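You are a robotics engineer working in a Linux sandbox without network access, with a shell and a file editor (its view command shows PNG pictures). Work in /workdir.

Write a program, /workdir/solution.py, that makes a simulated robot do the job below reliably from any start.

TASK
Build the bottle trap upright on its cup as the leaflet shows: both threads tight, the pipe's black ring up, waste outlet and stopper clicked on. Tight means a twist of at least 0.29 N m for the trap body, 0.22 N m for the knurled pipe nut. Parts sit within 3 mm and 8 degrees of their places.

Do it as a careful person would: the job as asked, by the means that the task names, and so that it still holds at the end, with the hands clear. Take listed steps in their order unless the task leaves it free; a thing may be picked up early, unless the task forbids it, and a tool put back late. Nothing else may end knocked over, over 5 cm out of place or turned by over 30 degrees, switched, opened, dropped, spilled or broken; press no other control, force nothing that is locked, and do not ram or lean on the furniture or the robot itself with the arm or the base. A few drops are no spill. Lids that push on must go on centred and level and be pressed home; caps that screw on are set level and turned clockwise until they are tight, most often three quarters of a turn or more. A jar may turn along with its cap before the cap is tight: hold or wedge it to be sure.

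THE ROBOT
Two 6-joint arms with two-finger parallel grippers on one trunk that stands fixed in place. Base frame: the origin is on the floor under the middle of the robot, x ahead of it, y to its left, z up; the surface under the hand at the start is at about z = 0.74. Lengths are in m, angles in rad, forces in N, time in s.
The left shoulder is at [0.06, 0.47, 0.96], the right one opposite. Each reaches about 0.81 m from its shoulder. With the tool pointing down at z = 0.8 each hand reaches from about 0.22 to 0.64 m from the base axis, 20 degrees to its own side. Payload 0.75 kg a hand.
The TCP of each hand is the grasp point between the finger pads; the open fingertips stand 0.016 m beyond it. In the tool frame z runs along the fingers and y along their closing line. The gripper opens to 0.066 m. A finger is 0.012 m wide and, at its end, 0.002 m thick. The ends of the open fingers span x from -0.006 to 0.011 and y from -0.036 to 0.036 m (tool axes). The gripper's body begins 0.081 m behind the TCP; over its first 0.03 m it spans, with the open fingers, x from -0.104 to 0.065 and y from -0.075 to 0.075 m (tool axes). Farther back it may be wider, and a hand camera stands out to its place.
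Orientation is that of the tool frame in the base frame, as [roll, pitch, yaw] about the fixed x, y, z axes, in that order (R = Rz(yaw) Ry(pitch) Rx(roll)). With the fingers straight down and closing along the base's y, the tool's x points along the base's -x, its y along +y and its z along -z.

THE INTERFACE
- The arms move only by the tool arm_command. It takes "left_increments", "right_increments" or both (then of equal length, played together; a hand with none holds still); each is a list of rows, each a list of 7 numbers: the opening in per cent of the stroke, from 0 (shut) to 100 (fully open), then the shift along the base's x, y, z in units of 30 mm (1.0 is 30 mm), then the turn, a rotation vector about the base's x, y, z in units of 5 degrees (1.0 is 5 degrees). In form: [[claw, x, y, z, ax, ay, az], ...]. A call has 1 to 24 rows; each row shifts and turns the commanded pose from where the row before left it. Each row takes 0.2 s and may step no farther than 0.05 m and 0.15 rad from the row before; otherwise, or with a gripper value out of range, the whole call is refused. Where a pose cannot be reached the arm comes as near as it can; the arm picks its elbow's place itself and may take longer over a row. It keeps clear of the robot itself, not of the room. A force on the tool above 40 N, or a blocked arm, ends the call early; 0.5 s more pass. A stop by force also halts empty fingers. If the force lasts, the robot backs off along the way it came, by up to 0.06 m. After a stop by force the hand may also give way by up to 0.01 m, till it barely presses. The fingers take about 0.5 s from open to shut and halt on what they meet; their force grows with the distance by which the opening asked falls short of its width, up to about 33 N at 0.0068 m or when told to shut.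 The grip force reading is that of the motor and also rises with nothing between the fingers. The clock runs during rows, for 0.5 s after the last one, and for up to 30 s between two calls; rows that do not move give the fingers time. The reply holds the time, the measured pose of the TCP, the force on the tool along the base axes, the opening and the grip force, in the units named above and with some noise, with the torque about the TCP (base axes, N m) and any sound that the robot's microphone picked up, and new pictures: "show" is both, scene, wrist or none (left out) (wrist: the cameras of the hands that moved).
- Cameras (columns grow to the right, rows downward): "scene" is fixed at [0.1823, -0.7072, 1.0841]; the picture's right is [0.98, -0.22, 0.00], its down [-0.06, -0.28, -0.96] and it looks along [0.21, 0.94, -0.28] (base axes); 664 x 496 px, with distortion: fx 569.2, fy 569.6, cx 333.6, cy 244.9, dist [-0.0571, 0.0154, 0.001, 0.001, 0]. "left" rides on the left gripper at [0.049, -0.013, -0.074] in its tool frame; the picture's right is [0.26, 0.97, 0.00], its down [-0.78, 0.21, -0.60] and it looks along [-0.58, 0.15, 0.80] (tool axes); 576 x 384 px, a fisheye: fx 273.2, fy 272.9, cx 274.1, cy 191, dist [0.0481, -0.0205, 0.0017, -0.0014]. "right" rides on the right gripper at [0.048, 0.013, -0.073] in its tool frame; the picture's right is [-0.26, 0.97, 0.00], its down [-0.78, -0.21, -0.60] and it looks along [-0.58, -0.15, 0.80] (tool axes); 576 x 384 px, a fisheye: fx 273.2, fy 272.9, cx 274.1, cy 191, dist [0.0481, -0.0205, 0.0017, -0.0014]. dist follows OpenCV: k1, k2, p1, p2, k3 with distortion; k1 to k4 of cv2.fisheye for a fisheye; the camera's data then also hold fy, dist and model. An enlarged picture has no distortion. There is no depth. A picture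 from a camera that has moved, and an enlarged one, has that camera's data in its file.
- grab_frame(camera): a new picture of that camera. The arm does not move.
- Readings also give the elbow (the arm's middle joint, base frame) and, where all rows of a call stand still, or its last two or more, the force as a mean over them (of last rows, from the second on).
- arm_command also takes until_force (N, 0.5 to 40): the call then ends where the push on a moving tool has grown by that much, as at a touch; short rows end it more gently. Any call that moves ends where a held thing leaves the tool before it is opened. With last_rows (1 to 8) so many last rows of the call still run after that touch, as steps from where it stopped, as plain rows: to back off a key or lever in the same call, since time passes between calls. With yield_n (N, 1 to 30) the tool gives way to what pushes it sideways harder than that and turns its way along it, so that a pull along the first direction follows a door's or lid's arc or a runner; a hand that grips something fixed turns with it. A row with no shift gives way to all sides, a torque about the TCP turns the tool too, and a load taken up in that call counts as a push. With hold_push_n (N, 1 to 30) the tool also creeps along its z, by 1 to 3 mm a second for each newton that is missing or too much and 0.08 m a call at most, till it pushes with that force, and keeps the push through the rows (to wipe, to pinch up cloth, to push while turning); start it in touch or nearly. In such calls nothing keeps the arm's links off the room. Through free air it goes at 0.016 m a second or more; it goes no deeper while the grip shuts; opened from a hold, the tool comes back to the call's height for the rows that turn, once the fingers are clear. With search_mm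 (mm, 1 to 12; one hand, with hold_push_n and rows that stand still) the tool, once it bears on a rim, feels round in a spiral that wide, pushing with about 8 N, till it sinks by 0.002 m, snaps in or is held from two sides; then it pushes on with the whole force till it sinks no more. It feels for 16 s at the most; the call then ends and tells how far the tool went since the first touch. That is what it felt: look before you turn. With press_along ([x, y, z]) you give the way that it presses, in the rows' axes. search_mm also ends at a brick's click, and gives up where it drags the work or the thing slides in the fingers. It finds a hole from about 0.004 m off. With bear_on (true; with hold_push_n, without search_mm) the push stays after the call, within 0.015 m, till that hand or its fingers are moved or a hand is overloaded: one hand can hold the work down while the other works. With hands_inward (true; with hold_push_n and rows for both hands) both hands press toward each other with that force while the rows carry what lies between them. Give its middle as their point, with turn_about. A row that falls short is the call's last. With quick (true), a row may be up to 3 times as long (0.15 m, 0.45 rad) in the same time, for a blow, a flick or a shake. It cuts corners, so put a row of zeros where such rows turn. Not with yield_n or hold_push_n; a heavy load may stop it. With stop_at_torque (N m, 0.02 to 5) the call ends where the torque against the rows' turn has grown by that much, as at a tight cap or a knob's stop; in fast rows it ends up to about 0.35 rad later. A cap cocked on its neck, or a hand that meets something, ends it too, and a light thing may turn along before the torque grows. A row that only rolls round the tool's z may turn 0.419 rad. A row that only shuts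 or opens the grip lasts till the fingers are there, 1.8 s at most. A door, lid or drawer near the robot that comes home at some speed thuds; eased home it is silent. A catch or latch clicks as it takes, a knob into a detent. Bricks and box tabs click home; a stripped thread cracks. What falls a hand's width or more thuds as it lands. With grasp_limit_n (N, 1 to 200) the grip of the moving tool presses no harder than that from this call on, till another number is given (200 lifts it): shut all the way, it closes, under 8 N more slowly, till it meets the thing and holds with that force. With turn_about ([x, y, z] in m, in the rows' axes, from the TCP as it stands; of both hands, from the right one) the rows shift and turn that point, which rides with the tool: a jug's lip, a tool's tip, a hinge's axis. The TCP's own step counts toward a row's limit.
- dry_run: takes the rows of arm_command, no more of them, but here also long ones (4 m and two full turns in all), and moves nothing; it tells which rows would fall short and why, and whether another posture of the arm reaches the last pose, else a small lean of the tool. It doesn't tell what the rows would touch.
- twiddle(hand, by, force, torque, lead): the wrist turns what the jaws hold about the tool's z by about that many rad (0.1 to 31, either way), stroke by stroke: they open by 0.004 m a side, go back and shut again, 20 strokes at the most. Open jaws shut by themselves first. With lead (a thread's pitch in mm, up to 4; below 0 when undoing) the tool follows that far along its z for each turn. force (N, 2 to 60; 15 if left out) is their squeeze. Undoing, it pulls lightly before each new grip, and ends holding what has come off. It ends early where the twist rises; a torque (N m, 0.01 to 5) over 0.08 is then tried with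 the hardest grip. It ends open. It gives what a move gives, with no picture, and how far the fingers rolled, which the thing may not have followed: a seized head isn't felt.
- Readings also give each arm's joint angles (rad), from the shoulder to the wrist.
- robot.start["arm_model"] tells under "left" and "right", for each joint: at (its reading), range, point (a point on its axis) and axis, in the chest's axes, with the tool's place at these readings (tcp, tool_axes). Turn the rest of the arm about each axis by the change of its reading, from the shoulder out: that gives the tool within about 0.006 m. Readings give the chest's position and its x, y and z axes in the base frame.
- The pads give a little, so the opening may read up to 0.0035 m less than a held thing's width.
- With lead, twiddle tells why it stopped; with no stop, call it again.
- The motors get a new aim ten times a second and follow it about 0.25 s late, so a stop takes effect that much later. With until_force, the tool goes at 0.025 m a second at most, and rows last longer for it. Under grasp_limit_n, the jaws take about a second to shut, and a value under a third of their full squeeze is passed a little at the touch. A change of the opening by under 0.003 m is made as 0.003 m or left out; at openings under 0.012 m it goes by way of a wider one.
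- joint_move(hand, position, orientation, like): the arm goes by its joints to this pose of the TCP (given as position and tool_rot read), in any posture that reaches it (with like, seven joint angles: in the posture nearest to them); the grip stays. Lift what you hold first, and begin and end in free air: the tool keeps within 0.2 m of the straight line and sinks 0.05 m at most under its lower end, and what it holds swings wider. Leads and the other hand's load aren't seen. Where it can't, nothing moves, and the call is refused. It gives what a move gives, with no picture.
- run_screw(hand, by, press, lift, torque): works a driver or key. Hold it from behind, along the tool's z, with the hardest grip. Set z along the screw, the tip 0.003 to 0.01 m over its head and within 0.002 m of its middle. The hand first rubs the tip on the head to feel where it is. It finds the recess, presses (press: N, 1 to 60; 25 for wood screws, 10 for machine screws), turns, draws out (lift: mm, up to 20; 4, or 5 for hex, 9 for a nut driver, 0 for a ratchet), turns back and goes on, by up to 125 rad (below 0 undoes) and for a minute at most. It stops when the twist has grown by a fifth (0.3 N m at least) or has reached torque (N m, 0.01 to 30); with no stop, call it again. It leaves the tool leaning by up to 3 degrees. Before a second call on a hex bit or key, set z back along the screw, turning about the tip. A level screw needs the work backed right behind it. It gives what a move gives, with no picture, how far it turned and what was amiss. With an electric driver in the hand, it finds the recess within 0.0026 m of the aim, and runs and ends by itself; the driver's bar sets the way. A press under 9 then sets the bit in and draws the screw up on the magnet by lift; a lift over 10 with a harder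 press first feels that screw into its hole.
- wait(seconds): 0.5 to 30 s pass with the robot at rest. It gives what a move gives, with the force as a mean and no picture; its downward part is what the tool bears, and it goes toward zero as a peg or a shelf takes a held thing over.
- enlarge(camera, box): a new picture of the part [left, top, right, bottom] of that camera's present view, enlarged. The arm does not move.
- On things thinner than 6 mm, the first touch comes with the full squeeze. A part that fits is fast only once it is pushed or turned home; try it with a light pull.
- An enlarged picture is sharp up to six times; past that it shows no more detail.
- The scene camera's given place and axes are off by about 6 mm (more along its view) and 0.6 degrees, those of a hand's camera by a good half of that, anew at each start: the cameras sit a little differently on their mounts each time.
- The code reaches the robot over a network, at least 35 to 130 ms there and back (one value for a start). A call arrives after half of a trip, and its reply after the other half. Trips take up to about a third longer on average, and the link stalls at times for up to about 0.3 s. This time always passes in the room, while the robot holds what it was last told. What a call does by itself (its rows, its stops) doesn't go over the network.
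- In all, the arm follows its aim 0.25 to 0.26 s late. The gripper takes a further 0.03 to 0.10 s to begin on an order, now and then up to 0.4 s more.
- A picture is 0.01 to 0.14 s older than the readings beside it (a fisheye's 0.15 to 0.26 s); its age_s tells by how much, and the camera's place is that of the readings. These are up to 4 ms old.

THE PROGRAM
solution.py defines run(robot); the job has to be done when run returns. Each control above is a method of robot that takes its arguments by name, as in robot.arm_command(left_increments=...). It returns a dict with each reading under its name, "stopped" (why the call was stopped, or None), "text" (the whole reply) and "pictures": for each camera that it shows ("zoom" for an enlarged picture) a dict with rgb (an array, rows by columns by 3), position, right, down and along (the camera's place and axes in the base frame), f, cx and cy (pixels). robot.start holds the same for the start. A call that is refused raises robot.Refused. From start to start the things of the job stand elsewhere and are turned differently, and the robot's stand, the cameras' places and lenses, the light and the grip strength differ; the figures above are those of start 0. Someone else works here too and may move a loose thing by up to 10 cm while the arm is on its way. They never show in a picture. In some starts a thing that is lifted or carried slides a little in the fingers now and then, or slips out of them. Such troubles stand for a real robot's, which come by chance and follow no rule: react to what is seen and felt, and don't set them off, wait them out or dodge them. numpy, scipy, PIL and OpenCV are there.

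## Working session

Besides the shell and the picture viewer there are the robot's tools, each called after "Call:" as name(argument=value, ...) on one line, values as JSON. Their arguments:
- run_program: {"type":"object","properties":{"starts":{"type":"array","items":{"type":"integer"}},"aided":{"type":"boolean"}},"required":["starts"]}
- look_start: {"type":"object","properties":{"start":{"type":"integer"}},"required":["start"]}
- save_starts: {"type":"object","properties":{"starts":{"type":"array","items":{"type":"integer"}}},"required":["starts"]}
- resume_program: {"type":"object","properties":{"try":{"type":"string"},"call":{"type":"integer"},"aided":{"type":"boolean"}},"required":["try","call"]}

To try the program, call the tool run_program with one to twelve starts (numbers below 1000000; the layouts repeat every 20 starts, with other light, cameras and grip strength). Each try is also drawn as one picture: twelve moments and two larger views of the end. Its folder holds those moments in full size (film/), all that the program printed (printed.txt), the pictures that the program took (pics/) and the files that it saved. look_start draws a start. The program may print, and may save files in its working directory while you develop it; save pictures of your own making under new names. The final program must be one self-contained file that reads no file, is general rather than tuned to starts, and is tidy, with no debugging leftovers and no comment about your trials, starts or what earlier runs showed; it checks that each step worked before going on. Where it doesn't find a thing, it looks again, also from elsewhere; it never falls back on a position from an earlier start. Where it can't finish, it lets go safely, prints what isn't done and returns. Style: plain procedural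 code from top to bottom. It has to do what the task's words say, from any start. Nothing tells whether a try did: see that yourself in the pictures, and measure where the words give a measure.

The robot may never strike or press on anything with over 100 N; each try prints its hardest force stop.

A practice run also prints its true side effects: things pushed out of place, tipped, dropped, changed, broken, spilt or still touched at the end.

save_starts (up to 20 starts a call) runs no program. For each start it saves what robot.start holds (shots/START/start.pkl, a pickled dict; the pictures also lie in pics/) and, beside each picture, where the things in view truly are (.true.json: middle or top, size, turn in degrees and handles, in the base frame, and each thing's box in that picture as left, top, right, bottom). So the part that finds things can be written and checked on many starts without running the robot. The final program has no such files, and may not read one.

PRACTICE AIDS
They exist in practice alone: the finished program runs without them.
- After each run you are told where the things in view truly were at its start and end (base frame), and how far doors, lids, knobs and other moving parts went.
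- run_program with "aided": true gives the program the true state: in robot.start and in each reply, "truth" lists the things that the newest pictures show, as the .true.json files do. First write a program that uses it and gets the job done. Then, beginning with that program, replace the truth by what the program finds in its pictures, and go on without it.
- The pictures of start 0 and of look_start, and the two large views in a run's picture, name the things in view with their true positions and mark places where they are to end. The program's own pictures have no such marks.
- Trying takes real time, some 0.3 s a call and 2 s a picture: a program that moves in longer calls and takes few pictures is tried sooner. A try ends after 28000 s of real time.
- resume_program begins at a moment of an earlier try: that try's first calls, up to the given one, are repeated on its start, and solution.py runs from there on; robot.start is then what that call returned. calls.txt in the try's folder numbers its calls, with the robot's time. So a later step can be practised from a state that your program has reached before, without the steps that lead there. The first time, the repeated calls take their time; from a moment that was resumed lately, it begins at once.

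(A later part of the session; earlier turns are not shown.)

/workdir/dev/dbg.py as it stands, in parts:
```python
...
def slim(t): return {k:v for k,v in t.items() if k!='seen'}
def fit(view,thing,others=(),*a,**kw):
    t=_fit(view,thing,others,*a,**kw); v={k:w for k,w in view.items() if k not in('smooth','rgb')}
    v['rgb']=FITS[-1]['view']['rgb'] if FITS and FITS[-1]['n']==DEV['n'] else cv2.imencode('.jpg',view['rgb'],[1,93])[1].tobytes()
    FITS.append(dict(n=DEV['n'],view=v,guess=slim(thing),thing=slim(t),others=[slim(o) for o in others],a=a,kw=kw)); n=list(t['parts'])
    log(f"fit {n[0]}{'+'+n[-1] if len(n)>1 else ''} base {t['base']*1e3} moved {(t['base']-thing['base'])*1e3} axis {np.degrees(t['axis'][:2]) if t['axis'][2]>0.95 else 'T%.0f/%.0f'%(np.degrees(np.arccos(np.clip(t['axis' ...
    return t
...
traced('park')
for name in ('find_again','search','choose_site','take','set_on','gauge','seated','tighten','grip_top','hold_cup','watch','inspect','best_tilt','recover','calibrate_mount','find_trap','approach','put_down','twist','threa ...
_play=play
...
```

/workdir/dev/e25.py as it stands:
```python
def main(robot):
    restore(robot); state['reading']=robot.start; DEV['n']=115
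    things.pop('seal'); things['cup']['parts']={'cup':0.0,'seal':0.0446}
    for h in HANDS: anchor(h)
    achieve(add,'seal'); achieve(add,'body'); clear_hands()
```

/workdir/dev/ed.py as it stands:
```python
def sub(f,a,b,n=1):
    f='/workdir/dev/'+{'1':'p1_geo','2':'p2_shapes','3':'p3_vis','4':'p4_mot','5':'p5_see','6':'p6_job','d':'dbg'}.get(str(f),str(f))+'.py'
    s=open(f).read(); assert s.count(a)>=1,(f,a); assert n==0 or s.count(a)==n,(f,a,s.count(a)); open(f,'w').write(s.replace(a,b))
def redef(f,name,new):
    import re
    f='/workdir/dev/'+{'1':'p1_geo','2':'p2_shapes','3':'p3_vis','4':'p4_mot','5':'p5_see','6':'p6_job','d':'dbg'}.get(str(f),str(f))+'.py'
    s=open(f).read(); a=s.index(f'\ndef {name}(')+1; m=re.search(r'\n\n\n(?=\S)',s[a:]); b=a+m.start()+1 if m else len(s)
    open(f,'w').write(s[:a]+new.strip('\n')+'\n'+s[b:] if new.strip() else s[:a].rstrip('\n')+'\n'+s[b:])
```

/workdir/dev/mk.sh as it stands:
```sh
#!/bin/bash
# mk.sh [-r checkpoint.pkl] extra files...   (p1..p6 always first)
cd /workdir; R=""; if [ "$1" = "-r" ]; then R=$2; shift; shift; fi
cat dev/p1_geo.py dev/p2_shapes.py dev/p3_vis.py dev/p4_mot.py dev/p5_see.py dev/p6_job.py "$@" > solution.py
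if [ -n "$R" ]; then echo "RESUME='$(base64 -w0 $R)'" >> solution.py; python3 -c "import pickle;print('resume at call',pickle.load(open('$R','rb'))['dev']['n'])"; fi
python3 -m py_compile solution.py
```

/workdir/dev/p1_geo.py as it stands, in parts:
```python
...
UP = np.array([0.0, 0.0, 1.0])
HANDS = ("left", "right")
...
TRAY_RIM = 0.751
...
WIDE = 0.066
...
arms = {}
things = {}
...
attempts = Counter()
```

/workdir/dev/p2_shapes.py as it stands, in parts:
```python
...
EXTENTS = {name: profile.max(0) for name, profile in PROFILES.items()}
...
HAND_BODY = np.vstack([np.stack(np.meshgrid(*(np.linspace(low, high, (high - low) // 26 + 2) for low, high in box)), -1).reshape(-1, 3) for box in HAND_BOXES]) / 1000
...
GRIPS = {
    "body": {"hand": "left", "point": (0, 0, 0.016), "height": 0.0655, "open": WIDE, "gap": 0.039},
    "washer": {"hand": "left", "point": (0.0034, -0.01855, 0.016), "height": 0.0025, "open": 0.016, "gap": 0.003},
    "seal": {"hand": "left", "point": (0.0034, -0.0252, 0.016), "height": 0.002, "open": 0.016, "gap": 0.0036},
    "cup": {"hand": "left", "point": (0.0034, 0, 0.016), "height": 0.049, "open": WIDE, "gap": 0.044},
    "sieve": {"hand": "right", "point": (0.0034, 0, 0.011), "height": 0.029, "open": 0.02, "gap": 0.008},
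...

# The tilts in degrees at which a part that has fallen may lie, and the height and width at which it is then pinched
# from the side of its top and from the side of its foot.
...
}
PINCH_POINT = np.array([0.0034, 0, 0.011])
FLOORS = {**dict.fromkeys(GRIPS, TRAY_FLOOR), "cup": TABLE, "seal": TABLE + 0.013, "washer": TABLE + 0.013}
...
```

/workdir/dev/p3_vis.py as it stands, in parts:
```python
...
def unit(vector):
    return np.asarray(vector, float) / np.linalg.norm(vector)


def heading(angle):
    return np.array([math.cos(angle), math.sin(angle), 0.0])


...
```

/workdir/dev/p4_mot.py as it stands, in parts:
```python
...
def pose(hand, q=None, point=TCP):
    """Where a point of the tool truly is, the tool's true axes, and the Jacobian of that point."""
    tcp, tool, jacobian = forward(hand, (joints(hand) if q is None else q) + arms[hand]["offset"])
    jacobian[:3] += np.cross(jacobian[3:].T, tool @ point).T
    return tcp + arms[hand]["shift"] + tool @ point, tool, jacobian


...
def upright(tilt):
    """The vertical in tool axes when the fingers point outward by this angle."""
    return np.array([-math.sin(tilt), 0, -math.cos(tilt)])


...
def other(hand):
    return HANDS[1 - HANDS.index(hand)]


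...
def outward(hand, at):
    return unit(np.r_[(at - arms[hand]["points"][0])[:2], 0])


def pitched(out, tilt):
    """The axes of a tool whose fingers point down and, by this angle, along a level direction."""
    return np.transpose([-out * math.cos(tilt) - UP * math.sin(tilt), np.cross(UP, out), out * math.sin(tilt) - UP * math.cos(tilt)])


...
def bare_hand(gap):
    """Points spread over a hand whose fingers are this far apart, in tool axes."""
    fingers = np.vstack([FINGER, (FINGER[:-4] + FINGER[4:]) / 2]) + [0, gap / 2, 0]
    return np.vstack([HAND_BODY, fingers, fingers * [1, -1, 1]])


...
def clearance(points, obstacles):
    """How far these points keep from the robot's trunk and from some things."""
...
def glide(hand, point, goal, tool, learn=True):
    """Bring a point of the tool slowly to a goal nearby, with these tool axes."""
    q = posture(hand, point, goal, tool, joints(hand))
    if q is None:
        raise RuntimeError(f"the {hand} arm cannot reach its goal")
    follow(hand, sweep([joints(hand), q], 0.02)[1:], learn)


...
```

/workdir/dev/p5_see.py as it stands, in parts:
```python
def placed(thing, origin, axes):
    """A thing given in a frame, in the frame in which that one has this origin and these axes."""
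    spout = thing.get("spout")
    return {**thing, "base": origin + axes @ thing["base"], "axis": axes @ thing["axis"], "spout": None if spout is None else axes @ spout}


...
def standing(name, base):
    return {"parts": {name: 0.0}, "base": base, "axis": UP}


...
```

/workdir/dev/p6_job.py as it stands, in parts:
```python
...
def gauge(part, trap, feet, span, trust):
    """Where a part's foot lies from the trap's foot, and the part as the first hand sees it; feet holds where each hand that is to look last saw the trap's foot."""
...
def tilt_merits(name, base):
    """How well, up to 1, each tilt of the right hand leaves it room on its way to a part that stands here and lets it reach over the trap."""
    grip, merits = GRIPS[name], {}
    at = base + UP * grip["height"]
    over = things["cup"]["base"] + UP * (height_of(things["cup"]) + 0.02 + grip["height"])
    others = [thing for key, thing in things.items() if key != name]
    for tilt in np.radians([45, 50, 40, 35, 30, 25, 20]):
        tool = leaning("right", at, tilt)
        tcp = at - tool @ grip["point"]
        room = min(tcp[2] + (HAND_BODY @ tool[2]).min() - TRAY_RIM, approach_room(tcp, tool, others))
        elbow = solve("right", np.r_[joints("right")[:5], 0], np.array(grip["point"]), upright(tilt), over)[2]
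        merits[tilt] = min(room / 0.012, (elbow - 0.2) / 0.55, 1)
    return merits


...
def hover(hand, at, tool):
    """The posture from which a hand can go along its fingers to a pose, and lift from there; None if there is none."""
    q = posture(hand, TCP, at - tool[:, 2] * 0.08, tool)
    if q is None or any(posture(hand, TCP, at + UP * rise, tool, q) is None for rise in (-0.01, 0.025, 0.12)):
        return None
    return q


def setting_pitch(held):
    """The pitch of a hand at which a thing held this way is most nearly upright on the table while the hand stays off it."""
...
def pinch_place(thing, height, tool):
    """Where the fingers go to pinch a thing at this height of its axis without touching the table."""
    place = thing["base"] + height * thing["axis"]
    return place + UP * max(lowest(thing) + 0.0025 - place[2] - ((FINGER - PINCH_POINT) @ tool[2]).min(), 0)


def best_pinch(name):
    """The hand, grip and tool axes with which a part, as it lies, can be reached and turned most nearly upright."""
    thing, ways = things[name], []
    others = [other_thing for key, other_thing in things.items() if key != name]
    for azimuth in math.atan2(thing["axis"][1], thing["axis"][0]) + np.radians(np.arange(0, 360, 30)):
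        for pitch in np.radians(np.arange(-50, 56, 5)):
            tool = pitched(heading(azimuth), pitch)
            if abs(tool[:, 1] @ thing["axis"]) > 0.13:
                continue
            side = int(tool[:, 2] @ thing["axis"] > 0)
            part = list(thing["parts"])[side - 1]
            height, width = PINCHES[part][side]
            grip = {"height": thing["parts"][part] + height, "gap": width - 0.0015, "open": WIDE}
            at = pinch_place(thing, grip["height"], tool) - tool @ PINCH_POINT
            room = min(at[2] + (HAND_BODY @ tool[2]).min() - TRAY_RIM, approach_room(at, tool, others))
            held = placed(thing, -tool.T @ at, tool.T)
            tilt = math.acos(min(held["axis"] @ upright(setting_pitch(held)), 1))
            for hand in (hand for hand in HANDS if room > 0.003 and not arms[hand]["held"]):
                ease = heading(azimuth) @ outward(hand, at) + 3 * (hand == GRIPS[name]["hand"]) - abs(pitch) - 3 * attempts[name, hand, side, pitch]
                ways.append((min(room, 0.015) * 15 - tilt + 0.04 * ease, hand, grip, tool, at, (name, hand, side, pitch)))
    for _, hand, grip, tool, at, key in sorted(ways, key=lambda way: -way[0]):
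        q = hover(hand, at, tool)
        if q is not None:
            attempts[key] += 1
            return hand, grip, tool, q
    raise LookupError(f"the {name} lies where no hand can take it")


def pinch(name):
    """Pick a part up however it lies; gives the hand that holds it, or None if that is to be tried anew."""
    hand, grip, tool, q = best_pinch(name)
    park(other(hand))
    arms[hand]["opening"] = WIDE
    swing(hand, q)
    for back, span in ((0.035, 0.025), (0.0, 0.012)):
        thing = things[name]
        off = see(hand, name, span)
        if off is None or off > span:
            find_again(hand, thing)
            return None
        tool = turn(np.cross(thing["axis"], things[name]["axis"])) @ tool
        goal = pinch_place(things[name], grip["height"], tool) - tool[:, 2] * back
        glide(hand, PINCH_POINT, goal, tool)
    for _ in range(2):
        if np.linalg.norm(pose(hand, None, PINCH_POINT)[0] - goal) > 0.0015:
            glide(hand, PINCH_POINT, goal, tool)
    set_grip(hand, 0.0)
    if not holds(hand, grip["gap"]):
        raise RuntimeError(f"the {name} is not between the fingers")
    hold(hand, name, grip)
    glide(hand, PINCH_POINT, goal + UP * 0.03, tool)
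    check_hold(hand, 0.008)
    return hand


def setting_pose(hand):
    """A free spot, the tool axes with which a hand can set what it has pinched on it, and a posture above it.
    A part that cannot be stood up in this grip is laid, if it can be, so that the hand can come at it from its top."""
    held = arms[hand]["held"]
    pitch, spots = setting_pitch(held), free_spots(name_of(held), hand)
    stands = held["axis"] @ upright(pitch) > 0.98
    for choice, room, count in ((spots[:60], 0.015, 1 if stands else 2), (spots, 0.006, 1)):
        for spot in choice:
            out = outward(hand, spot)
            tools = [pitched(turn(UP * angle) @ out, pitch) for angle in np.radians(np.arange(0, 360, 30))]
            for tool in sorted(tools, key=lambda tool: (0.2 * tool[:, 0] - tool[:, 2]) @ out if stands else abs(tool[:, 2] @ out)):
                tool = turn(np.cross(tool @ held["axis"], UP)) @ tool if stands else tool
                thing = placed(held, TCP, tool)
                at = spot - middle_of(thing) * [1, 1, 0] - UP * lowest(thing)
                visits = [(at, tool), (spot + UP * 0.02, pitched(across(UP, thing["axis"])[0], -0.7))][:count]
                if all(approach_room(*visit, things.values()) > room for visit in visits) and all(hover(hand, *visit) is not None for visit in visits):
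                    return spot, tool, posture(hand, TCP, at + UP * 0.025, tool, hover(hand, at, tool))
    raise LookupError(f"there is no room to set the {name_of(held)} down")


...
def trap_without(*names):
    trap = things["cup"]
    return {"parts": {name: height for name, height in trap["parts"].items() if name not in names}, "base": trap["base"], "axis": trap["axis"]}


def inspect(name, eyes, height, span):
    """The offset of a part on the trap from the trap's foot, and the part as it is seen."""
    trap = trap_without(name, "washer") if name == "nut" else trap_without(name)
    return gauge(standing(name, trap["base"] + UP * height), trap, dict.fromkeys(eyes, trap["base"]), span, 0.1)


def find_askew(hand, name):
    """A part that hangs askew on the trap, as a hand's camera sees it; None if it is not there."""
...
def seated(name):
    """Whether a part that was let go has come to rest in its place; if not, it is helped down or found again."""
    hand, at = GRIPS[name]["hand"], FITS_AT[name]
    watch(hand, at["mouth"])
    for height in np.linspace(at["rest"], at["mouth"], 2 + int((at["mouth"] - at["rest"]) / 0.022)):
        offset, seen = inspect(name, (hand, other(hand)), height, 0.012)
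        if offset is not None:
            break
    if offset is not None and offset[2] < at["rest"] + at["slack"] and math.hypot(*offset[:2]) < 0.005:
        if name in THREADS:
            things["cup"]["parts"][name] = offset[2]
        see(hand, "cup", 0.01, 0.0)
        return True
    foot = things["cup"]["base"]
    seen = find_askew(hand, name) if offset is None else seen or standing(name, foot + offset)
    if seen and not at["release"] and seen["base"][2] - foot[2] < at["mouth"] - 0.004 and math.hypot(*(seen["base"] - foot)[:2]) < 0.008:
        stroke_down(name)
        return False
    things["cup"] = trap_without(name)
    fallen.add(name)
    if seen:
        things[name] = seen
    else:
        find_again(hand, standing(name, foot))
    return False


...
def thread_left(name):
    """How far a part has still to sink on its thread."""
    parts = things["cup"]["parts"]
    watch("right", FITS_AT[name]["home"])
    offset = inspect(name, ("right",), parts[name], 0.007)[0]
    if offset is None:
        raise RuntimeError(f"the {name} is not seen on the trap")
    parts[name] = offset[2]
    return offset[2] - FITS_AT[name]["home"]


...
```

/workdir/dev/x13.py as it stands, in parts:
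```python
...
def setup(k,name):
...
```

```bash
cd /workdir && grep -v 'fit seal' runs/035_start34/trace.txt | sed -n '14,70p' | cut -c1-220
```

```text
 121     < inspect (None, None)
 121     > inspect(seal, (left, right), 0.0600, 0.0120) t=160.1 real=7
 121       > gauge({seal}, {cup}, {}, 0.0120, 0.1000) t=160.1 real=7
 122         fit cup base [377.  115.1 740.2] moved [0.  1.  0.4] axis [-0.  -0.2] m 0.79 [cup [372. 117. 740.] yaw -74.0 tilt 0 @122]
 123         fit cup base [376.9 114.1 739.5] moved [-0.1 -0.1 -0.3] axis [0.1 0.2] m 0.78 [cup [372. 117. 740.] yaw -74.0 tilt 0 @123]
 123       < gauge ([ 2.1 -1.9 52.8], {seal})
 123     < inspect ([ 2.1 -1.9 52.8], {seal})
 123   < seated False
 123 < add False
 123 CHECKPOINT add_seal 123
 123 > add(seal) t=160.1 real=9
 123   > take(seal) t=160.1 real=9
 123     > approach(seal, {}, [   -0.     0. -1000.]) t=160.1 real=9
 124       left -> [405.8 121.  914.9] rows 10 err [-2.3  0.8 -1. ] q [44. 30. 75.  3. 78. -2.] F [-4.4, 3.2, -0.8]
 126       left -> [395.5 129.7 849.6] rows 5 err [-0.6 -0.2  0.4] q [44. 32. 85.  3. 66. -2.] F [1.2, -0.4, 2.1]
 128       left -> [396.2 128.  809.7] rows 7 err [ 0.1 -2.  -0.2] q [44. 36. 86.  3. 60. -2.] F [0.9, -1.0, 1.7]
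 129       left -> [396.  129.5 809.8] rows 2 err [-0.2 -0.5 -0.2] q [44. 35. 87.  3. 60. -2.] F [4.7, -4.0, -1.6]
 129     < approach True
 130     grip 0.0 left tcp=[396.4 129.3 809.9] lag=[ 2. 21.  5. -2.  0.  2.] F=[-0.2, -0.5, -0.1] M=[-0.09, -0.1, 0.03] gap=0.0024 grip=32.6
 132     left -> [394.9 126.8 838.4] rows 4 err [2.1 0.7 0.8] q [44. 33. 85.  3. 64. -2.] F [1.0, -0.9, -3.3]
 133   > find_trap(right, 0.0600) t=174.9 real=24
 133     > watch(right, 0.0600) t=174.9 real=24
 134     fit cup base [381.2 119.6 748.7] moved [4.2 5.5 8.9] axis [2.4 3.3] m 0.42 [cup [374. 118. 769.] yaw -75.0 tilt 0 @134]
 134     > find_again(right, {cup}) t=174.9 real=25
 135       right -> [ 294.4  -33.6 1019.3] rows 10 err [-1.5  1.6 -0.7] q [61. 14. 82.  2. 66. -1.] F [-1.8, -4.6, -2.0]
 136       > search(right, {}, cup, {}, [377.  114.2]) t=178.7 real=31
 137         fit cup base [386.1 126.5 753.8] moved [ -7.8 -10.7  13.8] axis [2.9 2.3] m 0.50 [cup [374. 117. 770.] yaw -75.0 tilt 0 @137]
 138         fit cup base [ 452.  -116.9  725.7] moved [ 10.   -0.1 -14.3] axis [ 0.  -0.5] m 0.31 [cup [374. 117. 771.] yaw -75.0 tilt 0 @138]
 139         fit cup base [457.  388.8 757.6] moved [ 5.   9.6 17.6] axis [-2.   2.2] m 0.38 [cup [374. 117. 771.] yaw -75.0 tilt 0 @139]
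 139       < search False
 140       right -> [ 257.    35.9 1021.4] rows 5 err [1.4 0.3 1.4] q [68. 24. 66.  2. 72. -2.] F [-2.1, -6.1, -2.1]
 141       > search(right, {}, cup, {}, [317.  194.2]) t=184.1 real=46
 142         fit cup base [386.9 121.1 758.2] moved [-13.   -8.1  18.2] axis [0.3 1.5] m 0.48 [cup [374. 116. 772.] yaw -75.0 tilt 0 @142]
 143         fit cup base [461.  403.1 730.7] moved [-3.  30.  -9.3] axis [-2.4 -1.5] m 0.40 [cup [374. 116. 772.] yaw -75.0 tilt 0 @143]
 144         fit cup base [448.1  11.6 727.3] moved [ 10.1   0.4 -12.7] axis [-0.7 -0.3] m 0.35 [cup [375. 116. 772.] yaw -75.0 tilt 0 @144]
 144       < search False
 145       right -> [ 239.5 -117.4 1020.1] rows 9 err [-0.3 -0.2  0.1] q [ 63.  -5. 105.   2.  62.  -2.] F [3.0, 4.7, 1.2]
 146       > search(right, {}, cup, {}, [317.   34.2]) t=190.4 real=63
 147         fit cup base [388.9 133.1 757.2] moved [-17.1 -18.1  17.2] axis [1.6 2.7] m 0.52 [cup [375. 116. 773.] yaw -75.0 tilt 0 @147]
 148         fit cup base [441.9 355.6 733.9] moved [21.9 42.4 -6.1] axis [-1.5  2.2] m 0.42 [cup [375. 116. 773.] yaw -75.0 tilt 1 @148]
 148       < search False
 149       right -> [ 361.8  -26.2 1019.8] rows 9 err [ 0.4  0.3 -0.2] q [55. 23. 68.  2. 71. -2.] F [-4.1, -4.8, -2.5]
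 150       > search(right, {}, cup, {}, [457.  114.2]) t=195.8 real=75
 151         fit cup base [384.5 122.9 758.6] moved [ -3.4 -14.3  18.6] axis [1.2 3.7] m 0.52 [cup [375. 115. 774.] yaw -75.0 tilt 1 @151]
 152         fit cup base [ 449.3 -112.7  745.1] moved [1.3 2.1 5.1] axis [-1.3  0.8] m 0.28 [cup [375. 115. 774.] yaw -75.0 tilt 1 @152]
 153         fit cup base [591.5  77.3 763.5] moved [-32.5 -15.9  23.5] axis [ 0.3 -0.3] m 0.34 [cup [375. 115. 774.] yaw -75.0 tilt 1 @153]
 153       < search False
 154       right -> [ 295.5  -36.1 1018.7] rows 5 err [-0.5 -0.9 -1.3] q [61. 14. 82.  2. 66. -2.] F [3.1, 5.5, 0.3]
 155       > search(right, {}, cup, {}, [377.  114.2]) t=201.3 real=90
 156         fit cup base [390.7 124.1 756.4] moved [ -4.2 -16.1  13.4] axis [1.2 3.5] m 0.49 [cup [375. 114. 776.] yaw -75.0 tilt 1 @156]
 159       < search False
 160       right -> [ 255.1   36.1 1020.5] rows 6 err [-0.6  0.5  0.5] q [69. 24. 66.  2. 72. -2.] F [-1.9, -6.1, -1.3]
 161       > search(right, {}, cup, {}, [317.  194.2]) t=221.3 real=143
 165       < search False
 166       right -> [ 239.8 -118.1 1021.2] rows 9 err [-0.  -0.9  1.2] q [ 63.  -5. 105.   2.  61.  -2.] F [2.1, 3.6, 0.2]
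 167       > search(right, {}, cup, {}, [317.   34.2]) t=239.9 real=200
 168         fit cup base [402.8 157.7 744.1] moved [-4.2 -0.5  1.1] axis [-0.8 -1.4] m 0.49 [cup [376. 114. 778.] yaw -75.0 tilt 1 @168]
```

```bash
cd /workdir && cat > /tmp/ed10.py <<'EOF'
exec(open('/workdir/dev/ed.py').read())
sub(6,'''        offset, seen = inspect(name, (hand, other(hand)), height, 0.012)
''','''        offset = inspect(name, (hand, other(hand)), height, 0.012)
''')
sub(6,'''    seen = find_askew(hand, name) if offset is None else seen or standing(name, foot + offset)
    if seen and not at["release"] and seen["base"][2] - foot[2] < at["mouth"] - 0.004 and math.hypot(*(seen["base"] - foot)[:2]) < 0.008:''','''    seen = find_askew(hand, name) or (None if offset is None else standing(name, foot + offset))
    if seen and not at["release"] and seen["base"][2] - foot[2] < at["mouth"] - 0.002:''')
redef(6,'inspect','''
def inspect(name, eyes, height, span):
    """The offset of a part on the trap from the trap's foot; None if it is not seen near this height."""
    trap = trap_without(name, "washer") if name == "nut" else trap_without(name)
    return gauge(standing(name, trap["base"] + UP * height), trap, dict.fromkeys(eyes, trap["base"]), span, 0.1)[0]
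''')
sub(6,'offset = inspect(name, ("right",), parts[name], 0.007)[0]','offset = inspect(name, ("right",), parts[name], 0.007)')
sub('d',"def fit(view,thing,others=(),*a,**kw):\n","def fit(view,thing,others=(),*a,**kw):\n    if a[-1:]==(0.15,): return _fit(view,thing,others,*a,**kw)\n")
EOF
python3 /tmp/ed10.py; dev/mk.sh -r runs/034_start34/ck_0089_add_seal.pkl dev/dbg.py dev/e25.py
```

```text
resume at call 89
```

Call:
resume_program(try="034_start34", call=115, aided=true)

```text
start 34: the program ran to its end; ended at 212 s after 42 calls; force stops 0; side effects: none; picture: runs/036_start34/film.png
truly, at the start (base frame, m): trap cup middle [0.417, 0.163, 0.77], turned -66.0 degrees; cup seal middle [0.294, 0.388, 0.755], turned -100.0 degrees; inlet pipe middle [0.448, -0.011, 0.795], turned -90.0 degrees; pipe washer middle [0.357, 0.458, 0.756], turned -100.0 degrees; hair sieve middle [0.363, -0.011, 0.762], turned -90.0 degrees; trap body middle [0.46, 0.41, 0.783], turned -100.0 degrees; knurled pipe nut middle [0.278, -0.012, 0.755], turned -90.0 degrees; waste outlet middle [0.403, -0.096, 0.765], turned -90.0 degrees; mushroom stopper middle [0.308, -0.097, 0.755], turned -90.0 degrees; brown waste tray middle [0.358, -0.051, 0.745], turned -90.0 degrees; bottle trap leaflet middle [0.674, 0.2, 0.873], turned -88.0 degrees; brown trap tray middle [0.384, 0.413, 0.746], turned -100.0 degrees
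truly, at the end (base frame, m): trap cup middle [0.372, 0.118, 0.77], turned -74.0 degrees; cup seal middle [0.371, 0.117, 0.788], turned -130.0 degrees; inlet pipe middle [0.448, -0.011, 0.795], turned -90.0 degrees; pipe washer middle [0.357, 0.458, 0.756], turned -100.0 degrees; hair sieve middle [0.363, -0.011, 0.762], turned -90.0 degrees; trap body middle [0.36, 0.109, 0.834], turned -142.0 degrees; knurled pipe nut middle [0.278, -0.012, 0.755], turned -90.0 degrees; waste outlet middle [0.403, -0.096, 0.765], turned -90.0 degrees; mushroom stopper middle [0.308, -0.097, 0.755], turned -90.0 degrees; brown trap tray middle [0.384, 0.413, 0.746], turned -100.0 degrees; brown waste tray middle [0.358, -0.051, 0.745], turned -90.0 degrees; bottle trap leaflet middle [0.674, 0.2, 0.873], turned -88.0 degrees
real 79
```

```bash
cd /workdir && cat > /tmp/ed11.py <<'EOF'
exec(open('/workdir/dev/ed.py').read())
s=open('/workdir/dev/p2_shapes.py').read()
a=s.index('# The tilts in degrees at which'); b=s.index('PINCH_POINT')
s=s[:a]+'''# The tilts in degrees at which a part that has fallen may lie, and where it can then be pinched: by a hand that comes
# from the side of its top or of its foot, at which height, and how wide it is there.
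RESTS = {"cup": (90, 180), "body": (92, 152, 180), "pipe": (90, 180), "nut": (90, 180), "outlet": (77, 180), "sieve": (90, 118), "stopper": (90, 180)}
PINCHES = {
    "cup": (("top", 0.030, 0.052), ("foot", 0.020, 0.052)),
    "body": (("top", 0.072, 0.041), ("foot", 0.010, 0.0545)),
    "pipe": (("top", 0.055, 0.032), ("foot", 0.045, 0.032), ("top", 0.075, 0.032), ("foot", 0.025, 0.032), ("top", 0.035, 0.032)),
    "nut": (("top", 0.011, 0.050), ("foot", 0.009, 0.050)),
    "outlet": (("top", 0.038, 0.058), ("foot", 0.018, 0.041)),
    "sieve": (("top", 0.007, 0.0324), ("foot", 0.005, 0.0324)),
    "stopper": (("top", 0.012, 0.0538), ("foot", 0.011, 0.0538)),
}
'''+s[b:]
open('/workdir/dev/p2_shapes.py','w').write(s)
redef(6,'approach_room','''
def approach_room(at, tool, obstacles, gap=WIDE):
    """How far an open hand keeps from some things on its way along its fingers to a pose."""
    points = at + bare_hand(gap) @ tool.T
    return min(clearance(points - tool[:, 2] * back, obstacles) for back in np.linspace(0, 0.11, 8))
''')
redef(6,'best_pinch','''
def best_pinch(name):
    """The hand, grip and tool axes with which a part, as it lies, can be reached and turned most nearly upright."""
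    thing, ways = things[name], []
    others = [neighbour for key, neighbour in things.items() if key != name]
    azimuths = math.atan2(thing["axis"][1], thing["axis"][0]) + np.radians(np.arange(0, 360, 30))
    for azimuth, pitch in itertools.product(azimuths, np.radians(np.arange(-50, 56, 5))):
        tool = pitched(heading(azimuth), pitch)
        side, part = ("foot", name) if tool[:, 2] @ thing["axis"] > 0 else ("top", list(thing["parts"])[-1])
        for rank, (way_in, height, width) in enumerate(PINCHES.get(part, ())):
            if way_in != side or abs(tool[:, 1] @ thing["axis"]) > 0.13:
                continue
            grip = {"height": thing["parts"][part] + height, "gap": width - 0.0015, "open": min(WIDE, 2 * EXTENTS[part][0] + 0.016)}
            at = pinch_place(thing, grip["height"], tool) - tool @ PINCH_POINT
            room = min(at[2] + (HAND_BODY @ tool[2]).min() - TRAY_RIM, approach_room(at, tool, others, grip["open"]))
            held = placed(thing, -tool.T @ at, tool.T)
            tilt = math.acos(min(held["axis"] @ upright(setting_pitch(held)), 1))
            for hand in (hand for hand in HANDS if room > 0.002 and not arms[hand]["held"]):
                key = name, hand, rank, pitch
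                ease = heading(azimuth) @ outward(hand, at) + 3 * (hand == GRIPS[name]["hand"]) - abs(pitch) - rank // 2 - 3 * attempts[key]
                ways.append((min(room, 0.015) * 15 - tilt + 0.04 * ease, hand, grip, tool, at, key))
    for _, hand, grip, tool, at, key in sorted(ways, key=lambda way: -way[0]):
        q = hover(hand, at, tool)
        if q is not None:
            attempts[key] += 1
            return hand, grip, tool, q
    raise LookupError(f"the {name} lies where no hand can take it")
''')
sub(6,'''        goal = pinch_place(things[name], grip["height"], tool) - tool[:, 2] * back
        glide(hand, PINCH_POINT, goal, tool)''','''        goal = pinch_place(things[name], grip["height"], tool) - tool[:, 2] * back
        arms[hand]["opening"] = grip["open"]
        glide(hand, PINCH_POINT, goal, tool)''')
sub(6,'''approach_room(*visit, things.values()) > room''','''approach_room(*visit, things.values(), arms[hand]["grip"]["open"]) > room''')
EOF
python3 /tmp/ed11.py; cat > /tmp/t.py <<'EOF'
import sys; sys.argv=['',0,1]
exec(open('/workdir/dev/x13.py').read().split("if len(sys.argv)<3")[0])
L=setup(8,'seal'); things['nut']['base']=np.array([.335,-.004,.745]); things['pipe']={'parts':{'pipe':0.},'base':np.array([.4524,.060,.7658]),'axis':unit([.1,-1,-.06])}
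t0=time.time(); h,g,tool,q=best_pinch('pipe'); print(h,g,tool[:,2],np.degrees(q),time.time()-t0)
EOF
python3 /tmp/t.py; dev/mk.sh dev/dbg.py dev/e24.py
```

```text
left {'height': 0.025, 'gap': 0.0305, 'open': np.float64(0.048)} [ 0.01 -0.09 -1.  ] [ 46.43  52.04  46.32   3.14  77.76 -38.47] 0.8557729721069336
```

Call:
run_program(starts=[0,1,2,3,4,6,7,11], aided=true)

```text
start 0: the program ran to its end; ended at 907 s after 314 calls; force stops 0; side effects: none; picture: runs/037_start0/film.png
truly, at the start (base frame, m): trap cup middle [0.449, 0.11, 0.77], turned -66.0 degrees; cup seal middle [0.343, 0.283, 0.755], turned -103.0 degrees; inlet pipe middle [0.486, -0.089, 0.795], turned -78.0 degrees; pipe washer middle [0.409, 0.35, 0.756], turned -103.0 degrees; hair sieve middle [0.403, -0.108, 0.762], turned -78.0 degrees; trap body middle [0.51, 0.297, 0.783], turned -103.0 degrees; knurled pipe nut middle [0.32, -0.126, 0.755], turned -78.0 degrees; waste outlet middle [0.46, -0.182, 0.765], turned -78.0 degrees; mushroom stopper middle [0.368, -0.203, 0.755], turned -78.0 degrees; brown waste tray middle [0.407, -0.148, 0.745], turned -78.0 degrees; brown trap tray middle [0.434, 0.303, 0.746], turned -103.0 degrees; bottle trap leaflet middle [0.741, 0.095, 0.873], turned -85.0 degrees
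truly, at the end (base frame, m): trap cup middle [0.324, 0.063, 0.77], turned -80.0 degrees; cup seal middle [0.343, 0.283, 0.755], turned -103.0 degrees; inlet pipe middle [0.438, -0.287, 0.79], turned -124.0 degrees; pipe washer middle [0.409, 0.35, 0.756], turned -103.0 degrees; hair sieve middle [0.363, -0.031, 0.757], turned -90.0 degrees; trap body middle [0.352, 0.162, 0.778], turned 1.0 degrees; knurled pipe nut middle [0.32, -0.126, 0.755], turned -78.0 degrees; waste outlet middle [0.483, -0.078, 0.765], turned 2.0 degrees; mushroom stopper middle [0.368, -0.203, 0.755], turned -78.0 degrees; brown trap tray middle [0.434, 0.303, 0.746], turned -102.0 degrees; brown waste tray middle [0.407, -0.148, 0.745], turned -78.0 degrees
real 1322

start 1: the program ran to its end; ended at 112 s after 80 calls; force stops 0; side effects: none; picture: runs/037_start1/film.png
truly, at the start (base frame, m): trap cup middle [0.39, 0.247, 0.77], turned -69.0 degrees; cup seal middle [0.297, 0.415, 0.755], turned -95.0 degrees; inlet pipe middle [0.453, 0.041, 0.795], turned -95.0 degrees; pipe washer middle [0.354, 0.491, 0.756], turned -95.0 degrees; hair sieve middle [0.368, 0.048, 0.762], turned -95.0 degrees; trap body middle [0.461, 0.452, 0.783], turned -95.0 degrees; knurled pipe nut middle [0.284, 0.056, 0.755], turned -95.0 degrees; waste outlet middle [0.401, -0.04, 0.765], turned -95.0 degrees; mushroom stopper middle [0.306, -0.031, 0.755], turned -95.0 degrees; brown waste tray middle [0.36, 0.009, 0.745], turned -95.0 degrees; brown trap tray middle [0.385, 0.448, 0.746], turned -95.0 degrees; bottle trap leaflet middle [0.681, 0.163, 0.873], turned -91.0 degrees
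truly, at the end (base frame, m): trap cup middle [0.363, 0.191, 0.77], turned -76.0 degrees; cup seal middle [0.297, 0.415, 0.755], turned -95.0 degrees; inlet pipe middle [0.453, 0.041, 0.795], turned -95.0 degrees; pipe washer middle [0.354, 0.491, 0.756], turned -95.0 degrees; hair sieve middle [0.368, 0.048, 0.762], turned -95.0 degrees; trap body middle [0.424, 0.396, 0.783], turned -83.0 degrees; knurled pipe nut middle [0.284, 0.056, 0.755], turned -95.0 degrees; waste outlet middle [0.401, -0.04, 0.765], turned -95.0 degrees; mushroom stopper middle [0.306, -0.031, 0.755], turned -95.0 degrees; brown trap tray middle [0.385, 0.448, 0.746], turned -95.0 degrees; bottle trap leaflet middle [0.681, 0.163, 0.873], turned -91.0 degrees; brown waste tray middle [0.36, 0.009, 0.745], turned -95.0 degrees
CRASH RuntimeError('the left arm was stopped: stopped in row 8 (left hand): the held thing left the tool; 
real 176

start 2: the program ran to its end; ended at 682 s after 208 calls; force stops 0; side effects: none; picture: runs/037_start2/film.png
truly, at the start (base frame, m): trap cup middle [0.438, 0.161, 0.77], turned -81.0 degrees; cup seal middle [0.318, 0.302, 0.755], turned -85.0 degrees; inlet pipe middle [0.51, -0.047, 0.795], turned -91.0 degrees; pipe washer middle [0.361, 0.386, 0.756], turned -85.0 degrees; hair sieve middle [0.425, -0.046, 0.762], turned -91.0 degrees; trap body middle [0.473, 0.366, 0.783], turned -85.0 degrees; knurled pipe nut middle [0.34, -0.045, 0.755], turned -91.0 degrees; waste outlet middle [0.464, -0.131, 0.765], turned -91.0 degrees; mushroom stopper middle [0.369, -0.13, 0.755], turned -91.0 degrees; brown waste tray middle [0.419, -0.086, 0.745], turned -91.0 degrees; brown trap tray middle [0.399, 0.349, 0.746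], turned -85.0 degrees; bottle trap leaflet middle [0.703, 0.066, 0.873], turned -81.0 degrees
truly, at the end (base frame, m): trap cup middle [0.325, 0.072, 0.77], turned -98.0 degrees; cup seal middle [0.318, 0.302, 0.755], turned -85.0 degrees; inlet pipe middle [0.51, -0.047, 0.795], turned -91.0 degrees; pipe washer middle [0.361, 0.386, 0.756], turned -85.0 degrees; hair sieve middle [0.426, -0.044, 0.762], turned -91.0 degrees; trap body middle [0.372, 0.245, 0.771], turned 154.0 degrees; knurled pipe nut middle [0.315, -0.018, 0.755], turned -163.0 degrees; waste outlet middle [0.464, -0.131, 0.765], turned -91.0 degrees; mushroom stopper middle [0.368, -0.13, 0.755], turned -91.0 degrees; brown trap tray middle [0.399, 0.349, 0.746], turned -85.0 degrees; brown waste tray middle [0.419, -0.086, 0.745], turned -91.0 degrees
failed body
failed stopper
failed sieve
real 1205

start 3: the program ran to its end; ended at 365 s after 180 calls; force stops 0; side effects: none; picture: runs/037_start3/film.png
truly, at the start (base frame, m): trap cup middle [0.379, 0.116, 0.77], turned -109.0 degrees; cup seal middle [0.289, 0.32, 0.755], turned -95.0 degrees; inlet pipe middle [0.465, -0.056, 0.795], turned -90.0 degrees; pipe washer middle [0.347, 0.395, 0.756], turned -95.0 degrees; hair sieve middle [0.38, -0.056, 0.762], turned -90.0 degrees; trap body middle [0.453, 0.356, 0.783], turned -95.0 degrees; knurled pipe nut middle [0.295, -0.056, 0.755], turned -90.0 degrees; waste outlet middle [0.419, -0.141, 0.765], turned -90.0 degrees; mushroom stopper middle [0.324, -0.141, 0.755], turned -90.0 degrees; brown waste tray middle [0.375, -0.096, 0.745], turned -90.0 degrees; brown trap tray middle [0.378, 0.352, 0.746], turned -95.0 degrees; bottle trap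 leaflet middle [0.655, 0.131, 0.873], turned -94.0 degrees
truly, at the end (base frame, m): trap cup middle [0.333, 0.1, 0.77], turned -114.0 degrees; cup seal middle [0.289, 0.32, 0.755], turned -95.0 degrees; inlet pipe middle [0.417, -0.26, 0.79], turned 31.0 degrees; pipe washer middle [0.347, 0.395, 0.756], turned -95.0 degrees; hair sieve middle [0.379, -0.056, 0.762], turned -90.0 degrees; trap body middle [0.453, 0.356, 0.783], turned -95.0 degrees; knurled pipe nut middle [0.327, -0.153, 0.755], turned 105.0 degrees; waste outlet middle [0.418, -0.142, 0.765], turned -90.0 degrees; mushroom stopper middle [0.299, 0.043, 0.75], turned -51.0 degrees; brown trap tray middle [0.378, 0.352, 0.746], turned -95.0 degrees; brown waste tray middle [0.374, -0.096, 0.745], turned -90.0 degrees; bottle trap leaflet middle [0.655, 0.131, 0.873], turned -94.0 degrees
failed outlet
real 535

start 4: the program ran to its end; ended at 357 s after 171 calls; force stops 0; side effects: none; picture: runs/037_start4/film.png
truly, at the start (base frame, m): trap cup middle [0.471, 0.198, 0.77], turned -105.0 degrees; cup seal middle [0.328, 0.361, 0.755], turned -90.0 degrees; inlet pipe middle [0.491, -0.02, 0.795], turned -91.0 degrees; pipe washer middle [0.378, 0.441, 0.756], turned -90.0 degrees; hair sieve middle [0.406, -0.018, 0.762], turned -91.0 degrees; trap body middle [0.488, 0.412, 0.783], turned -90.0 degrees; knurled pipe nut middle [0.321, -0.016, 0.755], turned -91.0 degrees; waste outlet middle [0.444, -0.104, 0.765], turned -91.0 degrees; mushroom stopper middle [0.349, -0.102, 0.755], turned -91.0 degrees; brown waste tray middle [0.4, -0.058, 0.745], turned -91.0 degrees
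truly, at the end (base frame, m): trap cup middle [0.319, 0.13, 0.77], turned -119.0 degrees; cup seal middle [0.328, 0.361, 0.755], turned -90.0 degrees; inlet pipe middle [0.401, 0.074, 0.79], turned 117.0 degrees; pipe washer middle [0.378, 0.441, 0.756], turned -90.0 degrees; hair sieve middle [0.321, 0.06, 0.757], turned 72.0 degrees; trap body middle [0.488, 0.411, 0.783], turned -90.0 degrees; knurled pipe nut middle [0.359, -0.012, 0.755], turned -121.0 degrees; waste outlet middle [0.444, -0.104, 0.765], turned -91.0 degrees; mushroom stopper middle [0.349, -0.102, 0.755], turned -91.0 degrees; brown trap tray middle [0.413, 0.401, 0.746], turned -90.0 degrees; brown waste tray middle [0.4, -0.058, 0.745], turned -91.0 degrees
failed body
real 522

start 6: the program ran to its end; ended at 1131 s after 445 calls; force stops 1, the hardest at 40 N; side effects: none; picture: runs/037_start6/film.png
truly, at the start (base frame, m): trap cup middle [0.371, 0.116, 0.77], turned -103.0 degrees; cup seal middle [0.292, 0.266, 0.755], turned -91.0 degrees; inlet pipe middle [0.448, -0.119, 0.795], turned -85.0 degrees; pipe washer middle [0.344, 0.345, 0.756], turned -91.0 degrees; hair sieve middle [0.363, -0.126, 0.762], turned -85.0 degrees; trap body middle [0.453, 0.314, 0.783], turned -91.0 degrees; knurled pipe nut middle [0.279, -0.134, 0.755], turned -85.0 degrees; waste outlet middle [0.41, -0.208, 0.765], turned -85.0 degrees; mushroom stopper middle [0.316, -0.216, 0.755], turned -85.0 degrees; brown waste tray middle [0.362, -0.167, 0.745], turned -85.0 degrees; brown trap tray middle [0.378, 0.305, 0.746], turned -91.0 degrees; bottle trap leaflet middle [0.676, 0.147, 0.873], turned -84.0 degrees
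truly, at the end (base frame, m): trap cup middle [0.44, 0.027, 0.77], turned -104.0 degrees; cup seal middle [0.292, 0.266, 0.755], turned -91.0 degrees; inlet pipe middle [0.457, -0.301, 0.79], turned -102.0 degrees; pipe washer middle [0.344, 0.345, 0.756], turned -91.0 degrees; hair sieve middle [0.31, 0.131, 0.757], turned 72.0 degrees; trap body middle [0.453, 0.314, 0.783], turned -91.0 degrees; knurled pipe nut middle [0.31, 0.021, 0.75], turned 171.0 degrees; waste outlet middle [0.411, -0.208, 0.765], turned -85.0 degrees; mushroom stopper middle [0.322, -0.211, 0.755], turned -26.0 degrees; brown trap tray middle [0.378, 0.305, 0.746], turned -91.0 degrees; brown waste tray middle [0.362, -0.167, 0.745], turned -85.0 degrees; bottle trap leaflet middle [0.676, 0.147, 0.873], turned -84.0 degrees
failed sieve
real 1469

start 7: the program ran to its end; ended at 997 s after 360 calls; force stops 0; side effects: none; picture: runs/037_start7/film.png
truly, at the start (base frame, m): trap cup middle [0.458, 0.254, 0.77], turned -92.0 degrees; cup seal middle [0.346, 0.41, 0.755], turned -91.0 degrees; inlet pipe middle [0.5, 0.055, 0.795], turned -80.0 degrees; pipe washer middle [0.398, 0.488, 0.756], turned -91.0 degrees; hair sieve middle [0.416, 0.04, 0.762], turned -80.0 degrees; trap body middle [0.507, 0.456, 0.783], turned -91.0 degrees; knurled pipe nut middle [0.333, 0.025, 0.755], turned -80.0 degrees; waste outlet middle [0.471, -0.037, 0.765], turned -80.0 degrees; mushroom stopper middle [0.377, -0.054, 0.755], turned -80.0 degrees; brown waste tray middle [0.418, -0.001, 0.745], turned -80.0 degrees; brown trap tray middle [0.431, 0.448, 0.746], turned -91.0 degrees; bottle trap leaflet middle [0.688, 0.265, 0.873], turned -90.0 degrees
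truly, at the end (base frame, m): trap cup middle [0.322, 0.159, 0.77], turned -114.0 degrees; cup seal middle [0.346, 0.41, 0.755], turned -91.0 degrees; inlet pipe middle [0.5, 0.055, 0.795], turned -80.0 degrees; pipe washer middle [0.398, 0.488, 0.756], turned -91.0 degrees; hair sieve middle [0.404, 0.111, 0.762], turned -80.0 degrees; trap body middle [0.507, 0.456, 0.783], turned -91.0 degrees; knurled pipe nut middle [0.345, -0.165, 0.75], turned 167.0 degrees; waste outlet middle [0.419, -0.15, 0.76], turned -57.0 degrees; mushroom stopper middle [0.444, -0.082, 0.758], turned -163.0 degrees; brown trap tray middle [0.431, 0.448, 0.746], turned -91.0 degrees; brown waste tray middle [0.419, -0.001, 0.745], turned -80.0 degrees; bottle trap leaflet middle [0.688, 0.265, 0.873], turned -90.0 degrees
failed stopper
failed sieve
real 1443

start 11: the program ran to its end; ended at 420 s after 187 calls; force stops 0; side effects: none; picture: runs/037_start11/film.png
truly, at the start (base frame, m): trap cup middle [0.405, 0.213, 0.77], turned -73.0 degrees; cup seal middle [0.304, 0.437, 0.755], turned -97.0 degrees; inlet pipe middle [0.463, 0.02, 0.795], turned -111.0 degrees; pipe washer middle [0.362, 0.511, 0.756], turned -97.0 degrees; hair sieve middle [0.383, 0.049, 0.762], turned -111.0 degrees; trap body middle [0.468, 0.469, 0.783], turned -97.0 degrees; knurled pipe nut middle [0.304, 0.079, 0.755], turned -111.0 degrees; waste outlet middle [0.391, -0.044, 0.765], turned -111.0 degrees; mushroom stopper middle [0.302, -0.011, 0.755], turned -111.0 degrees; brown trap tray middle [0.393, 0.467, 0.746], turned -97.0 degrees; bottle trap leaflet middle [0.685, 0.179, 0.873], turned -82.0 degrees; brown waste tray middle [0.364, 0.014, 0.745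], turned -111.0 degrees
truly, at the end (base frame, m): trap cup middle [0.328, 0.163, 0.77], turned -86.0 degrees; cup seal middle [0.304, 0.437, 0.755], turned -97.0 degrees; inlet pipe middle [0.476, 0.049, 0.795], turned -75.0 degrees; pipe washer middle [0.362, 0.511, 0.756], turned -97.0 degrees; hair sieve middle [0.336, -0.146, 0.757], turned -72.0 degrees; trap body middle [0.465, 0.317, 0.778], turned -2.0 degrees; knurled pipe nut middle [0.304, 0.079, 0.755], turned -111.0 degrees; waste outlet middle [0.391, -0.044, 0.765], turned -111.0 degrees; mushroom stopper middle [0.301, -0.013, 0.755], turned -110.0 degrees; brown trap tray middle [0.393, 0.467, 0.746], turned -97.0 degrees; brown waste tray middle [0.365, 0.014, 0.745], turned -111.0 degrees; bottle trap leaflet middle [0.685, 0.179, 0.873], turned -82.0 degrees
failed stopper
real 623
```

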